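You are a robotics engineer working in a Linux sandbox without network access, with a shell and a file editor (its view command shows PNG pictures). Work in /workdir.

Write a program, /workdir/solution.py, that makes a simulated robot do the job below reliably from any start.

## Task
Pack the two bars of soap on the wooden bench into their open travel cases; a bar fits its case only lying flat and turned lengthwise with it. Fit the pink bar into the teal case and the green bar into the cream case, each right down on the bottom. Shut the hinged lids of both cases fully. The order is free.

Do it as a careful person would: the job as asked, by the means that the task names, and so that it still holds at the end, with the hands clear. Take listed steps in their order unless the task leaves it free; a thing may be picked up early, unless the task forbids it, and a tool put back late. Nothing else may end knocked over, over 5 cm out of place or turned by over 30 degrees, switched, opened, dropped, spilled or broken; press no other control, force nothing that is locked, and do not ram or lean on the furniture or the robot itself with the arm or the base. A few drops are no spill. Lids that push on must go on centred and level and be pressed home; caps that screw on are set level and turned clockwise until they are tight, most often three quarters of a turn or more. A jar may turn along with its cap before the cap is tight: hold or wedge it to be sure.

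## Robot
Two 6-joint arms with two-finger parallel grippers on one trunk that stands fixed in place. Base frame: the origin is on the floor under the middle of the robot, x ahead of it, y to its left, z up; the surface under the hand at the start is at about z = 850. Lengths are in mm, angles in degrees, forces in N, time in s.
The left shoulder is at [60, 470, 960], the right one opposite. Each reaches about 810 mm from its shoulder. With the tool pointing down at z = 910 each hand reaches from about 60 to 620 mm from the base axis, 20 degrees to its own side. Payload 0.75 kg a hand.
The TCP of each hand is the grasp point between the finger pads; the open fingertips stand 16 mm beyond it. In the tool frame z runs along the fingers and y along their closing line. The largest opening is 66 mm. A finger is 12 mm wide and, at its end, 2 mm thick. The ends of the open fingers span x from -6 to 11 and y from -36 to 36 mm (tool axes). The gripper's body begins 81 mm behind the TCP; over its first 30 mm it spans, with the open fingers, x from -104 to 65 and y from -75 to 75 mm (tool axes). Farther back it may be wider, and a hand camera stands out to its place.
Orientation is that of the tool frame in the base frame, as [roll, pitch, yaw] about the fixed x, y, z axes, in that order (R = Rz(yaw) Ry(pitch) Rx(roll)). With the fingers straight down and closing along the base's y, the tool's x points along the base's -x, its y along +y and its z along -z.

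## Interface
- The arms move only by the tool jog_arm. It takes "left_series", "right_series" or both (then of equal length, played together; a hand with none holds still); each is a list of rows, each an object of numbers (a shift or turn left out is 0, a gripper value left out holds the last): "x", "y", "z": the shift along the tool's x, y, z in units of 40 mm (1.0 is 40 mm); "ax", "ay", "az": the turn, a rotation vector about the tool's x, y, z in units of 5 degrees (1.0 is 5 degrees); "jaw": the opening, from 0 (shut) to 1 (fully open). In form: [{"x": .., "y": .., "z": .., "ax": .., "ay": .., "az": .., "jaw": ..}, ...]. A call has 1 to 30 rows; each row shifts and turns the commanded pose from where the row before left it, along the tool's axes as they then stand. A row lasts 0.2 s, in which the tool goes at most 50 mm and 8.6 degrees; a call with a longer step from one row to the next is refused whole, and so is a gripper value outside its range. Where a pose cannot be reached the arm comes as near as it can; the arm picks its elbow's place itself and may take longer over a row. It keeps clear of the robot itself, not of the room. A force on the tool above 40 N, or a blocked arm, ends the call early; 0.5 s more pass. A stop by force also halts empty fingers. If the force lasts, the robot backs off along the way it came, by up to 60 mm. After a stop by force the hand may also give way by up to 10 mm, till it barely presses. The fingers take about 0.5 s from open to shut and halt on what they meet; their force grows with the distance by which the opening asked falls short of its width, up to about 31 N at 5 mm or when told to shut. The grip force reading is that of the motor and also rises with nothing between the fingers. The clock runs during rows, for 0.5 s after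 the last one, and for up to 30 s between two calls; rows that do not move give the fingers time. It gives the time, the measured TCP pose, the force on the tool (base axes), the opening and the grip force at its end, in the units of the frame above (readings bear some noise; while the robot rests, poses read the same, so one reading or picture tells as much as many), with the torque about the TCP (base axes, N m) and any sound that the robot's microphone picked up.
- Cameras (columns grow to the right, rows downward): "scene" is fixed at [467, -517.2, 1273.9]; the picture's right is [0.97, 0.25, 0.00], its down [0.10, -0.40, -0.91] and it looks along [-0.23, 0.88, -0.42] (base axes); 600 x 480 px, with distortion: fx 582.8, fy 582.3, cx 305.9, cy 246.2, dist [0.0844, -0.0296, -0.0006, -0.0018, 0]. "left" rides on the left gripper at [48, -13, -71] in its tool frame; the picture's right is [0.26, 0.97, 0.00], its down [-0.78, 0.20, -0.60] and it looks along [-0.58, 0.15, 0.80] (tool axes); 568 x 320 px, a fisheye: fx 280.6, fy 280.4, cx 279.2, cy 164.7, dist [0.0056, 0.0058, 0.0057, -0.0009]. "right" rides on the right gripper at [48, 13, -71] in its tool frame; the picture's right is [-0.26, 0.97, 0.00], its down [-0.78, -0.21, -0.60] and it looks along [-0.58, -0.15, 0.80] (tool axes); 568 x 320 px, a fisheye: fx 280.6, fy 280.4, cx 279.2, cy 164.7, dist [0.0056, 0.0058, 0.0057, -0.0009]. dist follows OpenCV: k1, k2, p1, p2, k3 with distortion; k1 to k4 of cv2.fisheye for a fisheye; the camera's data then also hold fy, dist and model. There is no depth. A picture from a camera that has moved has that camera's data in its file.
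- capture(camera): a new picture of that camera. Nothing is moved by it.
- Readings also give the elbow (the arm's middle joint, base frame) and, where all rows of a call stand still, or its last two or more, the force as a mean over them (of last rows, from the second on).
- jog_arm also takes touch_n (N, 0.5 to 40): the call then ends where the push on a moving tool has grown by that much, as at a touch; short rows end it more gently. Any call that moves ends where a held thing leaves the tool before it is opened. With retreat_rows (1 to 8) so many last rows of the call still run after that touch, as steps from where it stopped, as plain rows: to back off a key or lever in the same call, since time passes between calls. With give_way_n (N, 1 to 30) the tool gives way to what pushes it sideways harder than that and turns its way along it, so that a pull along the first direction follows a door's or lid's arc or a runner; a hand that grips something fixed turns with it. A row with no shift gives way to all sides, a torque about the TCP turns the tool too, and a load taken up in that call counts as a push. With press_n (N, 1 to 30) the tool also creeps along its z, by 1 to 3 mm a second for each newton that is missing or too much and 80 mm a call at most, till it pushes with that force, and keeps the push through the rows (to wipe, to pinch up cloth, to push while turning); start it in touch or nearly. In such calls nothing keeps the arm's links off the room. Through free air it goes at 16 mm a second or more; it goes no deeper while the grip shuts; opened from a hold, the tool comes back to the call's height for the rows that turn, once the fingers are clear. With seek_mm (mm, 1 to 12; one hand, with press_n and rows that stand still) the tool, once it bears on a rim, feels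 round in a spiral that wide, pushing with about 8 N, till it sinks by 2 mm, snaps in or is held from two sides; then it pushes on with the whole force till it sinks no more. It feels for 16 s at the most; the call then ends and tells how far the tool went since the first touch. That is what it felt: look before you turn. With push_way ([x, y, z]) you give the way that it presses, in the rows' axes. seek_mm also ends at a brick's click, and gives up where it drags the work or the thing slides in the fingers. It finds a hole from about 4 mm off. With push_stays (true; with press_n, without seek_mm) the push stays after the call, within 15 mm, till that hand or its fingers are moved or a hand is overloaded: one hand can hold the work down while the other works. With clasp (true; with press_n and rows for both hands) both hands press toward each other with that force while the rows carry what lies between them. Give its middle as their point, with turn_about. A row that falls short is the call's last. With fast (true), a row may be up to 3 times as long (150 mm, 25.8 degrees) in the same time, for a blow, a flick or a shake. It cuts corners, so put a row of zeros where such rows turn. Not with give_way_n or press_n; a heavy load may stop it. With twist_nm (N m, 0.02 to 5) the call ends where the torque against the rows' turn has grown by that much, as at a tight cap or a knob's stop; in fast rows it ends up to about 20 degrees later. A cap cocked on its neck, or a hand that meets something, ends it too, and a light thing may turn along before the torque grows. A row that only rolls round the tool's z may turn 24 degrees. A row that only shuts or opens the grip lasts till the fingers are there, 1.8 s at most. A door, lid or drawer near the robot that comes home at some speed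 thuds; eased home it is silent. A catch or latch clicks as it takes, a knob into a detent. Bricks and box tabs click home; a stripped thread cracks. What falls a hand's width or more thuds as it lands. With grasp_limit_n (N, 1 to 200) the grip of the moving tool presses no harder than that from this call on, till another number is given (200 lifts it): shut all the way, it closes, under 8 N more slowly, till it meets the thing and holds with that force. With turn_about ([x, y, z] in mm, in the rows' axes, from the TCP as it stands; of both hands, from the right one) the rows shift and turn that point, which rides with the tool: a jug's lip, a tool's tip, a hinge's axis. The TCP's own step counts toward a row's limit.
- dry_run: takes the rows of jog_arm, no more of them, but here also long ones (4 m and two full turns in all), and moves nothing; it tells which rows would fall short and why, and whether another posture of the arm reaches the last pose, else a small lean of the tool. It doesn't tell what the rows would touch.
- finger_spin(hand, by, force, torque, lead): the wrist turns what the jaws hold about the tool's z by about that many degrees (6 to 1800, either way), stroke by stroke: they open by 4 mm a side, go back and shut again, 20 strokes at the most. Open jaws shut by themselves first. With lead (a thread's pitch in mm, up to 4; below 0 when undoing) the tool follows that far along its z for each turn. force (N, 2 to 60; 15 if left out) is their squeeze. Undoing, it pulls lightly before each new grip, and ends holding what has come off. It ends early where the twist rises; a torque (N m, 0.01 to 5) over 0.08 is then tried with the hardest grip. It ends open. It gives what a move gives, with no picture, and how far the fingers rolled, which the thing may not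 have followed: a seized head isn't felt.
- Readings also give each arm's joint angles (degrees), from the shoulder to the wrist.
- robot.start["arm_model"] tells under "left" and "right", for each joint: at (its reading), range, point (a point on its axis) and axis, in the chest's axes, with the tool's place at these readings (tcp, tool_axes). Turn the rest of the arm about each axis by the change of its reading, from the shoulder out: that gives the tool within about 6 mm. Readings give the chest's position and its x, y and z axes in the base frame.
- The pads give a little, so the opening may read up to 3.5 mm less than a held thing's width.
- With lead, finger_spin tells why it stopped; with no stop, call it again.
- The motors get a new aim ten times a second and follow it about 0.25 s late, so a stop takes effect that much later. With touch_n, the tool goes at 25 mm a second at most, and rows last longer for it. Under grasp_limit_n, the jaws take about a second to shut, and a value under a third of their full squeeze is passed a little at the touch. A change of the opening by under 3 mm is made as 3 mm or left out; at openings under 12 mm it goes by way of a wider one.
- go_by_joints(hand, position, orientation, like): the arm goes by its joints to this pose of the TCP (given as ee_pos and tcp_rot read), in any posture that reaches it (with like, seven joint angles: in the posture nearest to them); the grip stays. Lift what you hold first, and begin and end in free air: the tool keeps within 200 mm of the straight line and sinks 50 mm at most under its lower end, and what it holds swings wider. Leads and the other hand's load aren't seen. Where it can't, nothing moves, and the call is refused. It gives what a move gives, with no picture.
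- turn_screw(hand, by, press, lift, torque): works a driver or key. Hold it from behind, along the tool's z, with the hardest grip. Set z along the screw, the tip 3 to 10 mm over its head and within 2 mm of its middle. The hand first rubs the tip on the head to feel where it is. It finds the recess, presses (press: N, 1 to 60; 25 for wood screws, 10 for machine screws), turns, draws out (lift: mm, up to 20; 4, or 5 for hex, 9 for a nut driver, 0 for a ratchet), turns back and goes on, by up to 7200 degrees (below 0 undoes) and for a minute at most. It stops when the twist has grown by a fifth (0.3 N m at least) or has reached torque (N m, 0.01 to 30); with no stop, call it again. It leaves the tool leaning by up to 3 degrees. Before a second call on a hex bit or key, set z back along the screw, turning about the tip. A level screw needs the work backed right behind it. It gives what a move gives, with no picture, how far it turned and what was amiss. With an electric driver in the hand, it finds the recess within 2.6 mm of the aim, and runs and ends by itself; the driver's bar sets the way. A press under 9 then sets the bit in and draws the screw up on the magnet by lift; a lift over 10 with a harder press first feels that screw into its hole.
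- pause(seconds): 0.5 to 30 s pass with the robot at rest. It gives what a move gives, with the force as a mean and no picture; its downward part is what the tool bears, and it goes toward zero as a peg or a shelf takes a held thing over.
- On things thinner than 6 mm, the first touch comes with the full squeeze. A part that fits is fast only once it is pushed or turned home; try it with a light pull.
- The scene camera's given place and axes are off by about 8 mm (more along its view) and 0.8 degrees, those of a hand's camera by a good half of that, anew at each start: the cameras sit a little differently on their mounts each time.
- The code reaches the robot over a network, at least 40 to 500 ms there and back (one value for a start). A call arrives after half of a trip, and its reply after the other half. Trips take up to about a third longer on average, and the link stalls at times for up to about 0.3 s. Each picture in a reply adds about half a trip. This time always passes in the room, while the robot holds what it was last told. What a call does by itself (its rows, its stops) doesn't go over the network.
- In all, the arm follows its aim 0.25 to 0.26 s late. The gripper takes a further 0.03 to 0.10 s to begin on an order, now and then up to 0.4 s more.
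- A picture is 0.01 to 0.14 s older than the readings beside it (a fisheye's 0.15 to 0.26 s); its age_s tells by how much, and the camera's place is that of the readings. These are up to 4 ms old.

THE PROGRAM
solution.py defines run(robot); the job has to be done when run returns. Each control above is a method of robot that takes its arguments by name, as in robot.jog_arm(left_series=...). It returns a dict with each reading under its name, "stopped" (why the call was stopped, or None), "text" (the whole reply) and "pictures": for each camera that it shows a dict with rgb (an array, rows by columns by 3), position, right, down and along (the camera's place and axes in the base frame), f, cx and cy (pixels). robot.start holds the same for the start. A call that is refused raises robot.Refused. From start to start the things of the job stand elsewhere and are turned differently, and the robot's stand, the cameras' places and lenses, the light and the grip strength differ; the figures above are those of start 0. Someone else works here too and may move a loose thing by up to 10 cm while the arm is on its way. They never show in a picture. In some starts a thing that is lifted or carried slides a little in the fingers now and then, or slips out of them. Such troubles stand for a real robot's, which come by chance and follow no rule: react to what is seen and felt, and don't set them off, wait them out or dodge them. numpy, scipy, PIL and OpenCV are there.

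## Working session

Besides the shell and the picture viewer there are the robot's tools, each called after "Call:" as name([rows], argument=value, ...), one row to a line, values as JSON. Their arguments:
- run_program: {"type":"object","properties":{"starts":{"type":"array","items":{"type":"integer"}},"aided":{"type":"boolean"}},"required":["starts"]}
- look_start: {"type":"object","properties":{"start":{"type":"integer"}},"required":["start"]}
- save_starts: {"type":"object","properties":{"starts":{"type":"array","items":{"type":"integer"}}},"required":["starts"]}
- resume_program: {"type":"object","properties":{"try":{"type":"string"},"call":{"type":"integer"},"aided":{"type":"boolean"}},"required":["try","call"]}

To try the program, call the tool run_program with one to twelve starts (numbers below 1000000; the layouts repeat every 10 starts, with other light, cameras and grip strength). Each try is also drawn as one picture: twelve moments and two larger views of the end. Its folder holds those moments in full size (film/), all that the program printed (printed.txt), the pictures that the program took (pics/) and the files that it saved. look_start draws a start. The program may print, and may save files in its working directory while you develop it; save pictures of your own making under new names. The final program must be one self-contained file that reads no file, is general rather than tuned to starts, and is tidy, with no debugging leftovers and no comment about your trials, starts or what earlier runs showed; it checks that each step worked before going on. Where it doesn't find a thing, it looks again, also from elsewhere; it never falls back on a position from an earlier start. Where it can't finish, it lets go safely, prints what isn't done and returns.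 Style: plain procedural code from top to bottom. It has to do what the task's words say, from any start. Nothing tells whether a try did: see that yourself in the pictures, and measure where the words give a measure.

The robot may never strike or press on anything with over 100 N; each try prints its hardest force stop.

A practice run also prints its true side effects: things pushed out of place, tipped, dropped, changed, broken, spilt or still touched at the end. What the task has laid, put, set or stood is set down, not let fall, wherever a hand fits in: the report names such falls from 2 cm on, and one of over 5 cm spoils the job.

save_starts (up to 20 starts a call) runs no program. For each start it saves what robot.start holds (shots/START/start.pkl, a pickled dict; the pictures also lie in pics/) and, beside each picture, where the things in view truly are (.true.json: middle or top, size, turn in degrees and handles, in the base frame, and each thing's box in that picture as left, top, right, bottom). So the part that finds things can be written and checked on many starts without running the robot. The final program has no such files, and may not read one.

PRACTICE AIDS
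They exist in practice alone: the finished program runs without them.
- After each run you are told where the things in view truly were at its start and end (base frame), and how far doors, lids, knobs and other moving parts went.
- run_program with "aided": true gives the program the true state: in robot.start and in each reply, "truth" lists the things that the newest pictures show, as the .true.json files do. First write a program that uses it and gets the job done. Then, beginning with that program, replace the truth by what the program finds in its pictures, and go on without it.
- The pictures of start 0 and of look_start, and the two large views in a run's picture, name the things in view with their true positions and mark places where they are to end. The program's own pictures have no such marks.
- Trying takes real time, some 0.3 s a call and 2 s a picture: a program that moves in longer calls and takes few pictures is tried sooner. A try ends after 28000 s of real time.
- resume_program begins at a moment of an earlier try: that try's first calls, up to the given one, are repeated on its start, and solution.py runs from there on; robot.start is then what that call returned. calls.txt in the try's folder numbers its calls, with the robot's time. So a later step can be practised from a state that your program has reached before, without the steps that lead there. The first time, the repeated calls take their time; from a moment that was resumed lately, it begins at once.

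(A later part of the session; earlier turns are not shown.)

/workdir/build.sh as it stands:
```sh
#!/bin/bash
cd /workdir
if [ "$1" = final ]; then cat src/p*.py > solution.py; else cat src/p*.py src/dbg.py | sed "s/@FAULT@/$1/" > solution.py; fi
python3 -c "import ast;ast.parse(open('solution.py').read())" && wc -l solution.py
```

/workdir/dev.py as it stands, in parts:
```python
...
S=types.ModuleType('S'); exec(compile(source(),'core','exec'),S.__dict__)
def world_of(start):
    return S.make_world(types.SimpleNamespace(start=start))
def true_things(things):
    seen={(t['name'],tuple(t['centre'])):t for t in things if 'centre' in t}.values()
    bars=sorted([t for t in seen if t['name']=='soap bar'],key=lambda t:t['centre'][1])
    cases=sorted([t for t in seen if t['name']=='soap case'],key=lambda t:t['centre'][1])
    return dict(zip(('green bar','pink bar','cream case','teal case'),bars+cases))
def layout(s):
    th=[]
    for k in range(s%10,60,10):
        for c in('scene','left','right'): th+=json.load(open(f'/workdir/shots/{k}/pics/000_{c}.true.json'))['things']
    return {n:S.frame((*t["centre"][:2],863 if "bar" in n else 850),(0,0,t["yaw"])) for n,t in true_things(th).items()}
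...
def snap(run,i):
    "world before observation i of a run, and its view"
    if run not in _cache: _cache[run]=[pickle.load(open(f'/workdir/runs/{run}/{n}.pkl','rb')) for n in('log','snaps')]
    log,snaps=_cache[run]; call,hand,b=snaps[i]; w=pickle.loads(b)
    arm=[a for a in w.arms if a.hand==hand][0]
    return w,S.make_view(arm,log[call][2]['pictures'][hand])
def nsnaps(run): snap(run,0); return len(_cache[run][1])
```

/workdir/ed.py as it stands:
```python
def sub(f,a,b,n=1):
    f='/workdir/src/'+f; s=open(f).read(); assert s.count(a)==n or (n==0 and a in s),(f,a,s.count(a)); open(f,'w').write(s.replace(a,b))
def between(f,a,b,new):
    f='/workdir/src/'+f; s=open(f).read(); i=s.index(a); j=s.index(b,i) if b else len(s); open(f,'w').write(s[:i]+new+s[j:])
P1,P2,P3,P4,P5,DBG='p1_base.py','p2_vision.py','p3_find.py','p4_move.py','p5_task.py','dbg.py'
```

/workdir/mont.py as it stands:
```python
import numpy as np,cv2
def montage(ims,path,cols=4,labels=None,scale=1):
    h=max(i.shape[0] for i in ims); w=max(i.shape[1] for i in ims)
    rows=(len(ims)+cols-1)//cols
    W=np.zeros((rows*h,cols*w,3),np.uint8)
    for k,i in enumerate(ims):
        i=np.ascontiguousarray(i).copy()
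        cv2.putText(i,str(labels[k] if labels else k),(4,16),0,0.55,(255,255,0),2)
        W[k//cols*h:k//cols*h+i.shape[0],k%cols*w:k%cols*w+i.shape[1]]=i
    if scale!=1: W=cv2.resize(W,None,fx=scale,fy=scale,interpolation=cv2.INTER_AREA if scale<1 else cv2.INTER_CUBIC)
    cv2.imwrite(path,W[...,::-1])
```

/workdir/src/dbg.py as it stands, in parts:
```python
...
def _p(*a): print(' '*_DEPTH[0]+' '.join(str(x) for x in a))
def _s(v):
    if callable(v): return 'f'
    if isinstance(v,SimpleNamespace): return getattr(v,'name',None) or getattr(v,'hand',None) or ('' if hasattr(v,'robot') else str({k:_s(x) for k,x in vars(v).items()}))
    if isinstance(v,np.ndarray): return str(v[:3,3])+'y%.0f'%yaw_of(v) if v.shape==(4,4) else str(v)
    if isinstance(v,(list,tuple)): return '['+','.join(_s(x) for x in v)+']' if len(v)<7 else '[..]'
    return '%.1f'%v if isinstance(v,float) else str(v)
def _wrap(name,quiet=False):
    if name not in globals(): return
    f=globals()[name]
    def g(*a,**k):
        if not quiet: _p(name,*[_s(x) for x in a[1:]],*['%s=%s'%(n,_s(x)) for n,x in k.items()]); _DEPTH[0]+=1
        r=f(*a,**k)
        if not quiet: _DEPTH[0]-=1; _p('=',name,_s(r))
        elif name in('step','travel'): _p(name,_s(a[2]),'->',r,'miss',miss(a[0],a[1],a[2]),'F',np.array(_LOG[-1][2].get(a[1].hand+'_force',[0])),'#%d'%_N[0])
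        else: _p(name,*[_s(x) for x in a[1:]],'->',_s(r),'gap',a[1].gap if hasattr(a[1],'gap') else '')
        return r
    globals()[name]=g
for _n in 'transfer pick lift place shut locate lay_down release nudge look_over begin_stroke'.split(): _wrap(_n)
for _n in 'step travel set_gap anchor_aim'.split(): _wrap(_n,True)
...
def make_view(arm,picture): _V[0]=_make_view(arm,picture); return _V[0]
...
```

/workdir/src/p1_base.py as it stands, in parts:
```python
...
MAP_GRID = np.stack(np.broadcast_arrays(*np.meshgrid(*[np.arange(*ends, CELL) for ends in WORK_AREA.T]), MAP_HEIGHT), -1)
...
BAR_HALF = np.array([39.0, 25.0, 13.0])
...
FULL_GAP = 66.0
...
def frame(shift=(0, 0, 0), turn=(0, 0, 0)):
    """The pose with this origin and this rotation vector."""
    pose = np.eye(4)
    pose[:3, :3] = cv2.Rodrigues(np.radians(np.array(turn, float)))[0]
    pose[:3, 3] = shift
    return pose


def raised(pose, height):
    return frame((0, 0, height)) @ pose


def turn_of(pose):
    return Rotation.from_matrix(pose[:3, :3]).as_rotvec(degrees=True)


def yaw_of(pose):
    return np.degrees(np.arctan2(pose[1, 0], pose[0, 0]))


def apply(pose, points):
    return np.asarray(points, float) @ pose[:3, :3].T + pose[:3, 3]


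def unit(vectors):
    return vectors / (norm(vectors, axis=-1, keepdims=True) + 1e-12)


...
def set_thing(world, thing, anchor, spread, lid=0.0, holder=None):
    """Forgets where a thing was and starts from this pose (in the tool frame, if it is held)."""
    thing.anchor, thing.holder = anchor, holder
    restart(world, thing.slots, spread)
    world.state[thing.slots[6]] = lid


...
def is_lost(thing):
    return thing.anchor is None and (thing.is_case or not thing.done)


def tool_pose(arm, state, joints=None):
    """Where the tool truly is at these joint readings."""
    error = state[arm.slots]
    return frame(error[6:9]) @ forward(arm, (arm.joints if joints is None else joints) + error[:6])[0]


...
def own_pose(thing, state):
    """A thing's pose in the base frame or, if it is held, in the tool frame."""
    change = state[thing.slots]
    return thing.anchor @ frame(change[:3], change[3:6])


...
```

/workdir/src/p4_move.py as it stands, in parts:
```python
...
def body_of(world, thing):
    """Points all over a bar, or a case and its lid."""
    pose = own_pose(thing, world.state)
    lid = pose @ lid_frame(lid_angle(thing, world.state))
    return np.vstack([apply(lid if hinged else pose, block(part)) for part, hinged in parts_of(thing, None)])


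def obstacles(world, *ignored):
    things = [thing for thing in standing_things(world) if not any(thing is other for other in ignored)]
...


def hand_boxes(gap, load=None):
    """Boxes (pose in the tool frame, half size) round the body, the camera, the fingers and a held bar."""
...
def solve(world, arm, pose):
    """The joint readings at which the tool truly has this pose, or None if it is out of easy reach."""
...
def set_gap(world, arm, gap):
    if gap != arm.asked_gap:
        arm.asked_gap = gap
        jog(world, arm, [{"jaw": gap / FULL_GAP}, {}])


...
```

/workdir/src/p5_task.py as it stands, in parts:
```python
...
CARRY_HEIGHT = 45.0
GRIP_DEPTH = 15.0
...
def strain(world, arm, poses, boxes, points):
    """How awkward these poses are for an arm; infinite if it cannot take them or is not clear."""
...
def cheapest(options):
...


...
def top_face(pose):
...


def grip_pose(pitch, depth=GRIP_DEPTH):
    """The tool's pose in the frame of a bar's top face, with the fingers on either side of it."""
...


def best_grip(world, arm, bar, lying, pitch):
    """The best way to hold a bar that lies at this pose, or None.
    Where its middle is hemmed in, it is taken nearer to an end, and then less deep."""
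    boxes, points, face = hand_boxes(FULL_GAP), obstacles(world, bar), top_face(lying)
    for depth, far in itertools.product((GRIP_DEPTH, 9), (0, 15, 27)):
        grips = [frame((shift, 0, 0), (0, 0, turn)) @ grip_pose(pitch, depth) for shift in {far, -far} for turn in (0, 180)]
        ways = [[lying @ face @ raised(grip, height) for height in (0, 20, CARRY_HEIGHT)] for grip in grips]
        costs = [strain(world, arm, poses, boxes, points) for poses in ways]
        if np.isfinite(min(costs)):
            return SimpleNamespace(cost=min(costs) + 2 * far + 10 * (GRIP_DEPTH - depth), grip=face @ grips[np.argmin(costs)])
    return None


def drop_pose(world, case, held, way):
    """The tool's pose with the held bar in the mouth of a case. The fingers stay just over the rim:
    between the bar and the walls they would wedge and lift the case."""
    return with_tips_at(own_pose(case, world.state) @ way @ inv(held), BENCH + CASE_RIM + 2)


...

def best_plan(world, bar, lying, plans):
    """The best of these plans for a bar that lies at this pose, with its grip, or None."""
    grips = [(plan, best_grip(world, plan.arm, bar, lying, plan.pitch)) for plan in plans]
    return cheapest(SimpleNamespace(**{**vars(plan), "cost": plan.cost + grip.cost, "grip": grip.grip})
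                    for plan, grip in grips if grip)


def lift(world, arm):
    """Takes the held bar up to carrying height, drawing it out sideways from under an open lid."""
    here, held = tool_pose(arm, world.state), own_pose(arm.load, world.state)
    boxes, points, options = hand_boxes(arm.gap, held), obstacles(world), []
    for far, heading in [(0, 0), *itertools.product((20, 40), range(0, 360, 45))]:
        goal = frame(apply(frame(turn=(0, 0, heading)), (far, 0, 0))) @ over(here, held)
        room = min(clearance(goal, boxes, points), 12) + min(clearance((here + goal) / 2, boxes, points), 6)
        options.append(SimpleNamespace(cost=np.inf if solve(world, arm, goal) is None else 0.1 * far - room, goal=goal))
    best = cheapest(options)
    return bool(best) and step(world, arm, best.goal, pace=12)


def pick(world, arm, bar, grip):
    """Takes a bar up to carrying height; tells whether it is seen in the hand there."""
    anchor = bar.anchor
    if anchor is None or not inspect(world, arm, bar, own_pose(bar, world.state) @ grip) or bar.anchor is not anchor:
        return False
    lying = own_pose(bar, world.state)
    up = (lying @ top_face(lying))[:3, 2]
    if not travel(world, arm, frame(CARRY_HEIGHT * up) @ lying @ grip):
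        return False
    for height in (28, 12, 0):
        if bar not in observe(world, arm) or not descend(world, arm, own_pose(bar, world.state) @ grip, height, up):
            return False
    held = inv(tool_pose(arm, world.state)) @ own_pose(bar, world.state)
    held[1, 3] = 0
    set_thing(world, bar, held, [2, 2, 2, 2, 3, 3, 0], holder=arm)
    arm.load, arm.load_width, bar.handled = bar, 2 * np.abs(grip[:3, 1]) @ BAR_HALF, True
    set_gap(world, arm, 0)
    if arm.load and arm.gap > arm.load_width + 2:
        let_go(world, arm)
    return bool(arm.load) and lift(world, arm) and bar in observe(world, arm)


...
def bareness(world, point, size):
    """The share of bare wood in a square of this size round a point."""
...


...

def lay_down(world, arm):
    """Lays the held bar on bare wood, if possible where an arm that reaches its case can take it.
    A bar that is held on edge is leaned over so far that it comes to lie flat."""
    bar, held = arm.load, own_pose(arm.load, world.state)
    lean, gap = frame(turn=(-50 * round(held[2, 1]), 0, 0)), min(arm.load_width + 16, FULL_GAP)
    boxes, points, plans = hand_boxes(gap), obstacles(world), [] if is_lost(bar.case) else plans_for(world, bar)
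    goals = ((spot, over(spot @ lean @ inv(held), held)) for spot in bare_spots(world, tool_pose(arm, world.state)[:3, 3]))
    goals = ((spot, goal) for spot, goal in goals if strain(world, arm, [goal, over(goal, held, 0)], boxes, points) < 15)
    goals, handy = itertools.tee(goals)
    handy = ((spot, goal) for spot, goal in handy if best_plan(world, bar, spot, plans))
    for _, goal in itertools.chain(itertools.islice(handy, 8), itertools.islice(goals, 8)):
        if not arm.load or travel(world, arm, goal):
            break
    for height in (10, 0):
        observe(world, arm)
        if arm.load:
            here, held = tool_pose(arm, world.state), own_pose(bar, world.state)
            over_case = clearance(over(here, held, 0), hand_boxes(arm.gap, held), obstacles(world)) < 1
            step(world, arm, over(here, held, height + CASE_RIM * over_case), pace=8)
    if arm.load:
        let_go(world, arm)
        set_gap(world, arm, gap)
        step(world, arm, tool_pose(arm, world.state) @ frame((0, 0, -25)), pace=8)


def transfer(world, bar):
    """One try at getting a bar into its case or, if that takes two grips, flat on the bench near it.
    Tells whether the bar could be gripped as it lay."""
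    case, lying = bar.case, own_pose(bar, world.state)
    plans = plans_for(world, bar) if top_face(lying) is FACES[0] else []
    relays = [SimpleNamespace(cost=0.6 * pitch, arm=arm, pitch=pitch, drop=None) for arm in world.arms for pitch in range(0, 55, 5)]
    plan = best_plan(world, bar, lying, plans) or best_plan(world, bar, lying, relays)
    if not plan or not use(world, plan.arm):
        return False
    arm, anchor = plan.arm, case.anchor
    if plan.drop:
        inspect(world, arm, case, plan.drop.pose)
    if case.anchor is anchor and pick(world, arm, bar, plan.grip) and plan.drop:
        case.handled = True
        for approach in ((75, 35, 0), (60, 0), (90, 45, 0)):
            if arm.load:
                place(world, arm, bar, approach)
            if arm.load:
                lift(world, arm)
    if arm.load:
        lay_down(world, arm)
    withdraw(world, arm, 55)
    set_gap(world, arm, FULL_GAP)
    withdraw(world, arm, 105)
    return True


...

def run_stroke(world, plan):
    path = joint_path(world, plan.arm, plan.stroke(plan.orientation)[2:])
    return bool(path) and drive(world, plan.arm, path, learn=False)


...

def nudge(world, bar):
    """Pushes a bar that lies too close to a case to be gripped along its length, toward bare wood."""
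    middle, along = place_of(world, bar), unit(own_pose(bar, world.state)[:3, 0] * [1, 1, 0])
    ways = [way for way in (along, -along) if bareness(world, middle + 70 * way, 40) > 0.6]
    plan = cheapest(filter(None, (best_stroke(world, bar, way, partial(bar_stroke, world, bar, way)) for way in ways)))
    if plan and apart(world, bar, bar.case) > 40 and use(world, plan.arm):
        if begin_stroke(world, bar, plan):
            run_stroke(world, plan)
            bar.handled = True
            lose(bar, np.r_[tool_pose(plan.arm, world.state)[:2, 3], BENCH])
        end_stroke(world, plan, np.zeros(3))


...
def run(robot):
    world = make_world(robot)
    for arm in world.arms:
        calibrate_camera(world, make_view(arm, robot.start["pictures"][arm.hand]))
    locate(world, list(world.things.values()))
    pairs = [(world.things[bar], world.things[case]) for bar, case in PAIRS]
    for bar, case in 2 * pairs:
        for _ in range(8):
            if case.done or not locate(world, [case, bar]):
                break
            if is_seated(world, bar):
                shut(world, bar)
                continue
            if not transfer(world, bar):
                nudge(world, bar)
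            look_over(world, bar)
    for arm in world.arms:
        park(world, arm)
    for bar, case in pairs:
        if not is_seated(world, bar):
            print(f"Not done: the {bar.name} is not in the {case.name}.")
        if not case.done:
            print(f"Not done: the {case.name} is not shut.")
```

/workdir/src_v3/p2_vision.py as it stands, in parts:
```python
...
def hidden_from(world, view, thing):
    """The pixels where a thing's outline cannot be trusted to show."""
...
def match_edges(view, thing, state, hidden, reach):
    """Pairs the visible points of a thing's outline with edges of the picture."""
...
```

```bash
cd /workdir && cat > e4.py <<'E'
from ed import *
between(P5,'def best_grip(','def drop_pose(','''def best_grip(world, arm, bar, lying, pitch):
    """The best way to hold a bar that lies at this pose, or None. Where its middle is hemmed in, it is
    taken nearer to an end, then less deep, and then with the fingers so close that they just brush a case."""
    points, face = obstacles(world, bar), top_face(lying)
    width = 2 * np.abs(face[:3, 1]) @ BAR_HALF
    for (spare, brush), depth, far in itertools.product(((16, 0), (6, 16)), (GRIP_DEPTH, 9), (0, 15, 27)):
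        grips = [frame((shift, 0, 0), (0, 0, turn)) @ grip_pose(pitch, depth) for shift in {far, -far} for turn in (0, 180)]
        ways = [[lying @ face @ raised(grip, height) for height in (0, 20, CARRY_HEIGHT)] for grip in grips]
        costs = [strain(world, arm, poses, hand_boxes(width + spare - brush), points) for poses in ways]
        if np.isfinite(min(costs)):
            return SimpleNamespace(cost=min(costs) + 2 * far + 10 * (GRIP_DEPTH - depth + brush),
                                   grip=face @ grips[np.argmin(costs)], width=width, gap=width + spare)
    return None


''')
between(P5,'def best_plan(','def lift(','''def relays(world):
    """Plans that only take a bar up, so as to lay it down elsewhere."""
    return [SimpleNamespace(cost=0.6 * pitch, arm=arm, pitch=pitch, drop=None) for arm in world.arms for pitch in range(0, 60, 10)]


def best_plan(world, bar, lying, plans):
    """The best of these plans for a bar that lies at this pose, with its grip, or None."""
    grips = [(plan, best_grip(world, plan.arm, bar, lying, plan.pitch)) for plan in plans]
    return cheapest(SimpleNamespace(**{**vars(plan), **vars(grip), "cost": plan.cost + grip.cost}) for plan, grip in grips if grip)


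''')
sub(P5,'''def pick(world, arm, bar, grip):
    """Takes a bar up to carrying height; tells whether it is seen in the hand there."""
    anchor = bar.anchor
''','''def pick(world, bar, plan):
    """Takes a bar up to carrying height; tells whether it is seen in the hand there."""
    arm, grip, anchor = plan.arm, plan.grip, bar.anchor
''')
sub(P5,'''    up = (lying @ top_face(lying))[:3, 2]
''','''    up = (lying @ top_face(lying))[:3, 2]
    set_gap(world, arm, plan.gap)
''')
sub(P5,"bar, 2 * np.abs(grip[:3, 1]) @ BAR_HALF, True","bar, plan.width, True")
sub(P5,"pick(world, arm, bar, plan.grip)","pick(world, bar, plan)")
sub(P5,'''    relays = [SimpleNamespace(cost=0.6 * pitch, arm=arm, pitch=pitch, drop=None) for arm in world.arms for pitch in range(0, 55, 5)]
''','')
sub(P5,"best_plan(world, bar, lying, relays)","best_plan(world, bar, lying, relays(world))")
between(P5,'def nudge(','    plan = cheapest(filter','''def nudge(world, bar):
    """Pushes a bar that lies too close to a case along its length, to where it can be gripped."""
    lying = own_pose(bar, world.state)
    along = unit(lying[:3, 0] * [1, 1, 0])
    ways = [way for way in (along, -along) if bareness(world, lying[:3, 3] + 70 * way, 40) > 0.6
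            and best_plan(world, bar, frame(55 * way) @ lying, relays(world))]
''')
sub(P5,"min(arm.load_width + 16, FULL_GAP)","arm.load_width + 16")
sub(P4,'{"jaw": gap / FULL_GAP}','{"jaw": min(gap / FULL_GAP, 1.0)}')
sub(DBG,"def _wrap(name","""_pick=pick
def pick(world,bar,plan):
    _p('pick',plan.arm.hand,bar.name,_s(plan.grip),'pitch',plan.pitch,'gap %.0f'%plan.gap,'drop',bool(plan.drop)); _DEPTH[0]+=1; r=_pick(world,bar,plan); _DEPTH[0]-=1; _p('= pick',r); return r
def _wrap(name""")
sub(DBG,"'transfer pick lift","'transfer lift")
E
python3 e4.py && ./build.sh drop && cat > fake.py <<'E'
"""Kinematic stand-in for the robot: checks planning (reach, routes, views) on random layouts."""
from dev import *
import itertools
from numpy.linalg import inv,norm
start=pickle.load(open('/workdir/shots/0/start.pkl','rb'))
def body(n,T,lid=125.3):
    w=world_of(start); t=w.things[n]; S.set_thing(w,t,T,np.zeros(7),lid*t.is_case); return S.body_of(w,t)
def random_layout(seed):
    r=np.random.default_rng(seed)
    while 1:
        dx,dy=r.choice([-40,0,0,50]),r.choice([0,-50,-100])
        P={'green bar':(r.uniform(280,400)+dx,r.uniform(-200,0)+dy),'pink bar':(r.uniform(280,415)+dx,r.uniform(250,460)+dy),
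           'cream case':(r.uniform(360,500)+dx,r.uniform(-60,130)+dy),'teal case':(r.uniform(360,500)+dx,r.uniform(110,270)+dy)}
        L={n:S.frame((*p,863 if 'bar' in n else 850),(0,0,r.uniform(-180,180))) for n,p in P.items()}
        B={n:body(n,T)[:,:2] for n,T in L.items()}
        from scipy.spatial import cKDTree
        if all(cKDTree(B[a]).query(B[b])[0].min()>18 for a,b in itertools.combinations(B,2)) and norm((L['teal case']-L['cream case'])[:2,3])>130: return L
def simulate(L,verbose=False,mover=None):
    T={n:p.copy() for n,p in L.items()}; lid={n:125.3*('case' in n) for n in T}; log=[]; st=dict(held=None,calls=0,top=0,close=99,front=999)
    W=[None]; saved={k:getattr(S,k) for k in('make_world','drive','set_gap','observe','calibrate_camera','run_stroke','transfer','nudge','lay_down','shut','route')}
    def make_world(robot):
        W[0]=saved['make_world'](robot); W[0].bare[:]=(S.MAP_GRID[...,0]>240)&(S.MAP_GRID[...,0]<510); return W[0]
    def drive(w,arm,path,learn=True):
        st['calls']+=1
        for q in path:
            arm.joints=q
            if st['held']:
                n,h=st['held']; T[n]=S.tool_pose(arm,w.state)@h; st['top']=max(st['top'],S.apply(T[n],S.BAR_SHAPE)[:,2].min()-850); st['front']=min(st['front'],T[n][0,3])
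        return True
    def set_gap(w,arm,gap):
        if gap==0 and arm.load: arm.gap=arm.load_width-1; st['held']=(arm.load.name,inv(S.tool_pose(arm,w.state))@T[arm.load.name]); return
        arm.gap=gap
        if st['held']:
            n=st['held'][0]; st['held']=None; c=dict(S.PAIRS)[n]
            T[n]=T[c]@S.SEAT if norm((T[c]-T[n])[:2,3])<6 else S.frame((*T[n][:2,3],863),(0,0,S.yaw_of(T[n])))
    def observe(w,arm):
        st['calls']+=1; v=S.make_view(arm,start['pictures'][arm.hand]); seen=[]
        for t in w.things.values():
            if t.holder is arm: seen.append(t); continue
            if t.anchor is None and not S.is_lost(t): continue
            a,old=t.anchor,w.state[t.slots].copy()
            S.set_thing(w,t,T[t.name],np.zeros(7),lid[t.name])
            e=S.match_edges(v,t,w.state,S.hidden_from(w,v,t),2); moved=a is None or norm((a@S.frame(old[:3])-T[t.name])[:3,3])>20
            if (e.in_view>.6 if moved else len(e.offsets)>=40):
                seen.append(t)
                if not moved: t.anchor=a; d=inv(a)@T[t.name]; w.state[t.slots[:6]]=np.r_[d[:3,3],S.turn_of(d)]
            else: t.anchor=a; w.state[t.slots]=old
        return seen
    def run_stroke(w,plan):
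        ok=saved['run_stroke'](w,plan); args=plan.stroke.args
        if ok and args[1].is_case: lid[args[1].name]=args[2]; plan.arm.heard='click'
        if not ok: log.append('strokefail')
        return ok
    def noting(name):
        def f(w,*a):
            log.append(name[:5]); return saved[name](w,*a)
        return f
    def route(w,arm,goal):
        r=saved['route'](w,arm,goal)
        if r is None and arm.load: log.append('noroute' if S.solve(w,arm,goal) is not None else 'nosolve')
        return r
    S.make_world,S.drive,S.set_gap,S.observe,S.run_stroke,S.route=make_world,drive,set_gap,observe,run_stroke,route
    S.calibrate_camera=lambda *a:None
    for n in('transfer','nudge','lay_down','shut'): setattr(S,n,noting(n))
    import io,contextlib; buf=io.StringIO(); t=time.process_time()
    try:
        with contextlib.redirect_stdout(buf): S.run(types.SimpleNamespace(start=start))
    finally:
        for k,v in saved.items(): setattr(S,k,v)
    return buf.getvalue(),log,st,time.process_time()-t,W[0]
def one(seed):
    L=layout(seed) if seed<10 else random_layout(seed)
    out,log,st,t,w=simulate(L)
    plain=log==['trans','shut','shut']*2
    s=' '.join('%s*%d'%(k,len(list(g))) for k,g in itertools.groupby(log))[:150]
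    return seed,not out,plain,st['top'],'%d %s top %.0f front %.0f cpu %.0f %s %s'%(seed,'ok' if not out else 'FAIL '+out.replace('\n',' ').replace('Not done: the ',''),st['top'],st['front'],t,'' if plain else s,'' if plain and st['top']<52 else ' '.join('%s%d,%d,%d'%(n[0],*T[:2,3],S.yaw_of(T)) for n,T in L.items()))
if __name__=='__main__':
    from multiprocessing import Pool
    a,b=map(int,sys.argv[1:3]); R=[]
    for r in Pool(2).imap(one,range(a,b)):
        R.append(r)
        if not r[2] or r[3]>52 or not r[1]: print(r[4],flush=True)
    print('ok',sum(r[1] for r in R),'plain',sum(r[2] for r in R),'high',sum(r[3]>52 for r in R),'of',len(R))
E
OMP_NUM_THREADS=1 timeout 550 python3 fake.py 0 50
```

```text
1478 solution.py
0 ok top 70 front 333 cpu 5  g338,-53,29 p371,390,-125 c401,53,32 t422,261,-87
1 ok top 70 front 274 cpu 5  g274,-66,-11 p308,454,-143 c494,17,18 t449,254,109
3 ok top 70 front 303 cpu 9 trans*1 noroute*2 shut*2 trans*1 shut*2 g303,-192,-97 p412,328,24 c438,-16,43 t462,124,-50
4 ok top 154 front 316 cpu 6 trans*1 shut*2 trans*1 nosolve*2 shut*2 g316,-129,87 p346,415,139 c391,5,179 t405,205,122
5 ok top 105 front 390 cpu 5 trans*1 nosolve*1 shut*2 trans*1 shut*2 g450,-44,157 p390,311,-154 c481,82,-129 t535,209,7
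6 ok top 70 front 313 cpu 5 trans*1 nosolve*1 shut*2 trans*1 shut*2 g313,-197,56 p345,292,134 c433,-107,-83 t460,42,88
8 ok top 155 front 316 cpu 6 trans*1 shut*2 trans*1 nosolve*2 shut*2 g319,-208,93 p316,199,12 c436,-44,147 t414,97,68
9 ok top 105 front 251 cpu 6 trans*1 nosolve*2 shut*2 trans*1 shut*2 g254,-260,-78 p269,244,-8 c351,-136,99 t410,27,3
10 ok top 155 front 350 cpu 7 trans*1 noroute*1 shut*2 trans*1 shut*2 g379,-181,62 p350,315,66 c387,-46,8 t398,133,-12
11 ok top 70 front 334 cpu 5 trans*1 nosolve*1 shut*2 trans*1 shut*2 g334,-30,122 p409,314,-12 c454,-43,-134 t434,113,86
12 ok top 62 front 304 cpu 5  g393,-162,128 p304,323,-178 c392,67,14 t376,253,-141
13 ok top 70 front 319 cpu 6 trans*1 shut*2 trans*1 nosolve*1 shut*2 g319,-208,18 p338,250,154 c337,-45,160 t424,129,134
14 ok top 70 front 311 cpu 5 trans*1 shut*2 trans*1 nosolve*1 shut*2 g327,-198,18 p310,286,-28 c495,-103,60 t424,152,-168
15 ok top 70 front 401 cpu 4  g400,-200,-118 p438,254,-86 c504,-95,-107 t444,117,-165
16 ok top 105 front 325 cpu 5 trans*1 nosolve*2 shut*2 trans*1 nosolve*1 shut*2 g324,-238,-154 p374,332,176 c450,-108,84 t492,121,8
18 ok top 153 front 323 cpu 6 trans*1 shut*2 trans*1 nosolve*2 shut*2 g393,-294,103 p379,291,-177 c447,-38,151 t377,110,-132
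19 ok top 70 front 295 cpu 5 trans*1 nosolve*1 shut*2 trans*1 shut*2 g295,-83,-157 p347,316,117 c431,-102,-128 t431,75,79
20 ok top 69 front 346 cpu 4  g385,-175,-18 p400,335,50 c420,-41,-82 t548,221,-71
21 ok top 70 front 292 cpu 5 trans*1 shut*2 trans*1 nosolve*1 shut*2 g352,-158,63 p292,282,-109 c497,-79,61 t375,163,177
22 ok top 155 front 339 cpu 5 trans*1 nosolve*1 shut*2 trans*1 shut*2 g338,-129,-100 p409,237,-112 c444,-47,-68 t427,85,33
24 ok top 45 front 340 cpu 20 trans*1 lay_d*1 trans*1 shut*6 trans*1 shut*4 g339,-206,81 p391,342,-112 c493,-101,-102 t533,61,-127
26 ok top 152 front 350 cpu 9 trans*1 shut*2 trans*1 lay_d*1 trans*1 shut*2 g354,-198,82 p404,378,155 c457,61,162 t443,206,-122
27 ok top 70 front 278 cpu 5  g277,-275,159 p283,345,-34 c430,-158,-114 t347,56,129
28 ok top 70 front 315 cpu 5  g315,-56,-9 p412,389,156 c494,-93,9 t407,83,159
29 ok top 70 front 316 cpu 6 trans*1 shut*2 trans*1 nosolve*1 shut*2 g315,-262,-2 p353,238,-81 c323,20,93 t452,61,169
33 ok top 104 front 270 cpu 5 trans*1 shut*2 trans*1 nosolve*2 shut*2 g270,-150,76 p348,424,74 c433,-9,123 t361,196,95
34 ok top 105 front 301 cpu 5 trans*1 nosolve*2 shut*2 trans*1 shut*2 g300,-140,-169 p307,268,60 c411,-54,-68 t498,132,23
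35 ok top 70 front 280 cpu 5 trans*1 shut*2 trans*1 nosolve*1 shut*2 g280,-241,-32 p283,322,-59 c440,-90,127 t454,85,-86
36 ok top 68 front 356 cpu 5 trans*1 noroute*1 shut*2 trans*1 shut*2 g356,-244,-172 p356,251,-14 c447,-15,21 t538,111,-81
37 ok top 69 front 318 cpu 5 trans*1 shut*2 trans*1 nosolve*1 shut*2 g364,-161,-36 p318,398,177 c369,-1,96 t430,210,-178
38 ok top 70 front 330 cpu 5 trans*1 nosolve*2 shut*2 trans*1 shut*2 g330,-199,-41 p412,254,-65 c426,-116,-16 t429,61,71
39 ok top 70 front 369 cpu 5 trans*1 shut*2 trans*1 nosolve*1 noroute*1 shut*2 g394,-222,59 p371,321,95 c520,-81,57 t442,210,-103
40 ok top 70 front 288 cpu 5 trans*1 nosolve*1 shut*2 trans*1 shut*2 g363,-111,83 p288,295,-139 c489,-69,-140 t407,106,49
41 ok top 70 front 372 cpu 5 trans*1 shut*2 trans*1 nosolve*1 shut*2 g372,-274,43 p391,328,83 c408,-62,129 t444,64,-58
42 ok top 67 front 285 cpu 5  g285,-219,-111 p372,356,-133 c495,-48,-8 t411,135,-98
43 ok top 100 front 350 cpu 10 trans*1 shut*2 trans*1 lay_d*1 trans*1 shut*2 g380,-199,33 p371,449,159 c527,41,179 t477,261,-167
44 ok top 70 front 364 cpu 4  g415,-296,-148 p437,339,16 c483,-122,-106 t435,145,-71
45 ok top 155 front 347 cpu 5 trans*1 nosolve*2 shut*2 trans*1 nosolve*2 shut*2 g348,-228,165 p346,363,-45 c434,24,-167 t508,143,-1
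46 ok top 70 front 299 cpu 5  g298,-173,67 p331,379,111 c385,-21,-125 t376,261,168
48 ok top 147 front 311 cpu 5 trans*1 shut*2 trans*1 nosolve*1 shut*2 g311,-147,-104 p333,337,-142 c440,2,-149 t393,183,-8
49 ok top 70 front 311 cpu 5  g311,-171,-139 p324,337,141 c321,37,45 t459,141,-45
ok 50 plain 20 high 40 of 50
```

```bash
cd /workdir && ls && cat build.sh && wc -l src/* && cat src/p1_base.py
```

```text
a1.py
a10.py
a11.py
a12.py
a13.py
a2.py
a3.py
a4.py
a5.py
a6.py
a7.py
a8.py
a9.py
build.sh
dev.py
e1.py
e2.py
e3.py
e4.py
ed.py
fake.py
fing.pkl
fit0.py
fits0.pkl
kin.py
mo.py
mont.py
pics
rows.pkl
rp.py
runs
shots
show_truth.py
solution.py
src
src_v1
src_v2
src_v3
st1.py
st2.py
start0
t1.py
t2.out
t2.py
t3.py
t4.py
t5.py
top.py
tr.sh
v1.py
var1.py
#!/bin/bash
cd /workdir
if [ "$1" = final ]; then cat src/p*.py > solution.py; else cat src/p*.py src/dbg.py | sed "s/@FAULT@/$1/" > solution.py; fi
python3 -c "import ast;ast.parse(open('solution.py').read())" && wc -l solution.py
  126 src/dbg.py
  252 src/p1_base.py
  205 src/p2_vision.py
  197 src/p3_find.py
  313 src/p4_move.py
  385 src/p5_task.py
 1478 total
"""Packs two bars of soap into their travel cases and shuts the lids.

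The arms are soft and their readings are a few degrees off, so everything is measured with
the hand cameras: outlines of the bars, cases and fingers are fitted to each picture, and one
Kalman filter keeps the places of the things together with the errors of both arms.
Lengths are in mm and angles in degrees; a pose is a 4 x 4 matrix.
"""
import itertools
from functools import partial
from types import SimpleNamespace

import cv2
import numpy as np
from numpy.linalg import inv, norm
from scipy.spatial.transform import Rotation

PAIRS = (("pink bar", "teal case"), ("green bar", "cream case"))
BENCH = 850.0
WORK_AREA = np.array([[200.0, -480.0], [640.0, 620.0]])
# The top view of the work area: the size of its cells, and their places (rows go with y).
CELL, MAP_HEIGHT = 3.0, BENCH + 20
MAP_GRID = np.stack(np.broadcast_arrays(*np.meshgrid(*[np.arange(*ends, CELL) for ends in WORK_AREA.T]), MAP_HEIGHT), -1)

# A bar's frame lies in its middle, a case's in the middle of its underside; x runs lengthwise, the hinge is at +y.
BAR_HALF = np.array([39.0, 25.0, 13.0])
CASE_HALF = np.array([47.0, 32.0, 15.0])
CASE_FLOOR, CASE_RIM = 4.0, 30.0
HINGE = np.array([0.0, 32.0, 31.0])
LID_THICKNESS, LID_OPEN = 7.6, 125.0

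FULL_GAP = 66.0
FINGERTIP = np.array([3.5, 0.0, 16.7])
DOWN = np.diag([-1.0, 1.0, -1.0, 1.0])
JOINTS = [0, 1, 3, 4, 5, 6]
# How far each joint stops from its aim when it comes from above and from below.
JOINT_LAG = np.array([[0.12, 2.15, 0.77, 0.12, 0.23, 0.2], [-0.13, 0.2, -0.04, -0.12, -0.25, -0.18]])


# ---------------------------------------------------------------- geometry

def frame(shift=(0, 0, 0), turn=(0, 0, 0)):
    """The pose with this origin and this rotation vector."""
    pose = np.eye(4)
    pose[:3, :3] = cv2.Rodrigues(np.radians(np.array(turn, float)))[0]
    pose[:3, 3] = shift
    return pose


def raised(pose, height):
    return frame((0, 0, height)) @ pose


def turn_of(pose):
    return Rotation.from_matrix(pose[:3, :3]).as_rotvec(degrees=True)


def yaw_of(pose):
    return np.degrees(np.arctan2(pose[1, 0], pose[0, 0]))


def apply(pose, points):
    return np.asarray(points, float) @ pose[:3, :3].T + pose[:3, 3]


def unit(vectors):
    return vectors / (norm(vectors, axis=-1, keepdims=True) + 1e-12)


def rounded_box(low, high, radius, steps):
    """Points on the corners of a box with rounded edges."""
    low, high = np.array(low, float), np.array(high, float)
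    a, b = np.meshgrid(*[np.linspace(0, np.pi / 2, steps)] * 2)
    corner = np.stack([np.cos(a) * np.cos(b), np.sin(a) * np.cos(b), np.sin(b)], -1).reshape(-1, 3)
    corner = (high - low) / 2 + radius * (corner - 1)
    return np.vstack([(low + high) / 2 + corner * s for s in itertools.product((1, -1), repeat=3)])


def case_ring(inset, height):
    """Points round the wall of a case, so far in from its outside."""
    angle = np.radians(np.linspace(0, 90, 7))
    radius = 14.4 - inset
    corner = CASE_HALF[:2] - 14.4 + radius * np.c_[np.cos(angle), np.sin(angle)]
    ring = np.vstack([corner * s for s in itertools.product((1, -1), repeat=2)])
    return np.c_[ring, np.full(len(ring), height)]


def lid_frame(angle):
    return frame(HINGE, (-angle, 0, 0))


def finger_parts(gap):
    """The two wedges, then the two knuckles behind them, as convex parts in the tool frame."""
    wedge = [[-1.5, -0.1, 16.7], [8.6, -0.1, 16.7], [-1.5, 1.8, 16.7], [8.6, 1.8, 16.7],
             [-17.5, 4.2, -30], [18.3, 6.2, -30], [-17.5, 20.8, -30], [18.3, 20.8, -30]]
    knuckle = [[x, y, z] for y in (5, 29) for x, z in ((-18, -30), (25, -44), (29, -52), (24, -80), (-35, -80))]
    return [(np.array(part) + [0, gap / 2, 0]) * [1, side, 1] for part in (wedge, knuckle) for side in (1, -1)]


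BAR_SHAPE = rounded_box(-BAR_HALF, BAR_HALF, 10.5, 6)
CASE_SHAPE = np.vstack([case_ring(*ring) for ring in ((0, 29), (0, 7), (0.9, 3.6), (3.2, 1.1), (7, 0))])
CASE_MOUTH = case_ring(3, 29)
LID_SHAPE = rounded_box((-47, -64, 0.5), (47, 0, LID_THICKNESS), 3, 4)
TAB_SHAPE = rounded_box((-12, -73, 1.5), (12, -60, 4.7), 0.7, 2)
SEAT = frame((0, 0, CASE_FLOOR + BAR_HALF[2]))
# Frames on a bar's broad top and on its two long sides, with z pointing out.
FACES = [frame(turn=(roll, 0, 0)) @ frame((0, 0, BAR_HALF[1 if roll else 2])) for roll in (0, 90, -90)]


# ---------------------------------------------------------------- arms and their kinematics

def make_arm(start, hand, slots):
    model = start["arm_model"][hand]
    side = 1 if hand == "left" else -1
    chest = np.array(start["chest position"])
    tool = frame(chest + model["tcp"])
    tool[:3, :3] = Rotation.from_matrix(np.transpose(model["tool_axes"])).as_matrix()
    mount = frame((48, -12.6 * side, -70.5), (0, 0, 90 - 14.83 * side)) @ frame(turn=(-36.62, 0, 0))
    points = chest + np.array(model["point"])[JOINTS]
    arm = SimpleNamespace(
        hand=hand, side=side, slots=slots, tool=tool, mount=mount, points=points, shoulder=points[1],
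        axes=unit(np.array(model["axis"])[JOINTS]), at=np.array(model["at"])[JOINTS],
        limits=np.array(model["range"], float)[JOINTS], lag=JOINT_LAG.copy(), rising=np.zeros(6, int),
        aim=None, load=None, load_width=0.0, parked=False, calibrated=False, asked_gap=None, heard="")
    read(arm, start)
    return arm


def forward(arm, joints):
    """The tool's pose at these joint angles, and its change per degree of each joint."""
    pose, points, axes = np.eye(4), [], []
    for point, axis, angle in zip(arm.points, arm.axes, joints - arm.at):
        points.append(apply(pose, point))
        axes.append(pose[:3, :3] @ axis)
        step = frame(turn=axis * angle)
        step[:3, 3] = point - step[:3, :3] @ point
        pose = pose @ step
    pose = pose @ arm.tool
    return pose, np.hstack([np.radians(np.cross(axes, pose[:3, 3] - points)), axes]).T


def inverse(arm, goal, joints):
    """The joint angles near the given ones that reach a pose, or None."""
    weight = np.array([1, 1, 1, 3.5, 3.5, 3.5])
    for _ in range(30):
        pose, jacobian = forward(arm, joints)
        error = weight * np.r_[goal[:3, 3] - pose[:3, 3], turn_of(goal @ inv(pose))]
        if norm(error) < 0.01:
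            return joints
        jacobian = jacobian * weight[:, None]
        step = np.linalg.solve(jacobian.T @ jacobian + 0.002 * np.eye(6), jacobian.T @ error)
        joints = joints + step * min(1, 20 / np.abs(step).max())
    return None


def read(arm, reply):
    """Takes over the arm's readings; the pose reads finer than the joints do."""
    pose = frame(reply[arm.hand + "_ee_pos"])
    pose[:3, :3] = Rotation.from_euler("xyz", reply[arm.hand + "_tcp_rot"], degrees=True).as_matrix()
    coarse = np.array(reply[arm.hand + "_joint angles"])[JOINTS]
    fine = inverse(arm, pose, coarse)
    arm.joints = coarse if fine is None else fine
    arm.gap = reply[arm.hand + "_finger_gap"]


# ---------------------------------------------------------------- what is known of arms and things

def make_thing(name, slots):
    """A thing without an anchor is not found yet, lost or, if it is a bar that is done, packed.
    Once handled, a bar may lie anyhow, and a case may hold its bar and have its lid at any angle."""
    return SimpleNamespace(name=name, is_case="case" in name, slots=slots, anchor=None, last_place=None,
                           holder=None, handled=False, done=False)


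def make_world(robot):
    """The filter's state holds, in this order: the error of a single picture (pose and edge
    offset); for each arm the errors of its joints, its base and its camera mount; and for
    each thing a shift and a turn from its anchor pose and the angle of its lid."""
    slots = iter(np.split(np.arange(72), np.cumsum([7, 15, 15, 7, 7, 7, 7])))
    world = SimpleNamespace(robot=robot, state=np.zeros(72), covariance=np.zeros((72, 72)), blur=next(slots))
    world.arms = [make_arm(robot.start, hand, next(slots)) for hand in ("left", "right")]
    world.things = {name: make_thing(name, next(slots)) for pair in PAIRS for name in pair}
    for bar, case in PAIRS:
        world.things[bar].case = world.things[case]
    world.fingers = make_thing("fingers", next(slots))
    world.fingers.anchor = np.eye(4)
    world.bare = np.zeros(MAP_GRID.shape[:2], np.float32)
    for arm in world.arms:
        loosen(world, arm.slots, [1, 0.7, 0.7, 3, 3, 3, 2, 2, 3, 2.6, 2.6, 5, 0.3, 0.3, 0.3])
    return world


def loosen(world, slots, spread):
    world.covariance[slots, slots] += np.square(spread)


def restart(world, slots, spread):
    world.state[slots] = 0
    world.covariance[slots] = 0
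    world.covariance[:, slots] = 0
    loosen(world, slots, spread)


def set_thing(world, thing, anchor, spread, lid=0.0, holder=None):
    """Forgets where a thing was and starts from this pose (in the tool frame, if it is held)."""
    thing.anchor, thing.holder = anchor, holder
    restart(world, thing.slots, spread)
    world.state[thing.slots[6]] = lid


def lose(thing, place):
    thing.anchor, thing.holder, thing.last_place = None, None, place


def is_lost(thing):
    return thing.anchor is None and (thing.is_case or not thing.done)


def tool_pose(arm, state, joints=None):
    """Where the tool truly is at these joint readings."""
    error = state[arm.slots]
    return frame(error[6:9]) @ forward(arm, (arm.joints if joints is None else joints) + error[:6])[0]


def camera_mount(arm, state):
    error = state[arm.slots]
    return arm.mount @ frame(error[9:12], error[12:])


def camera_pose(arm, state):
    return tool_pose(arm, state) @ camera_mount(arm, state)


def own_pose(thing, state):
    """A thing's pose in the base frame or, if it is held, in the tool frame."""
    change = state[thing.slots]
    return thing.anchor @ frame(change[:3], change[3:6])


def lid_angle(thing, state):
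    return state[thing.slots[6]]


def place_of(world, thing):
    return own_pose(thing, world.state)[:3, 3]


def apart(world, thing, other):
    return norm((place_of(world, thing) - place_of(world, other))[:2])


def standing_things(world):
    return [thing for thing in world.things.values() if thing.anchor is not None and thing.holder is None]
```

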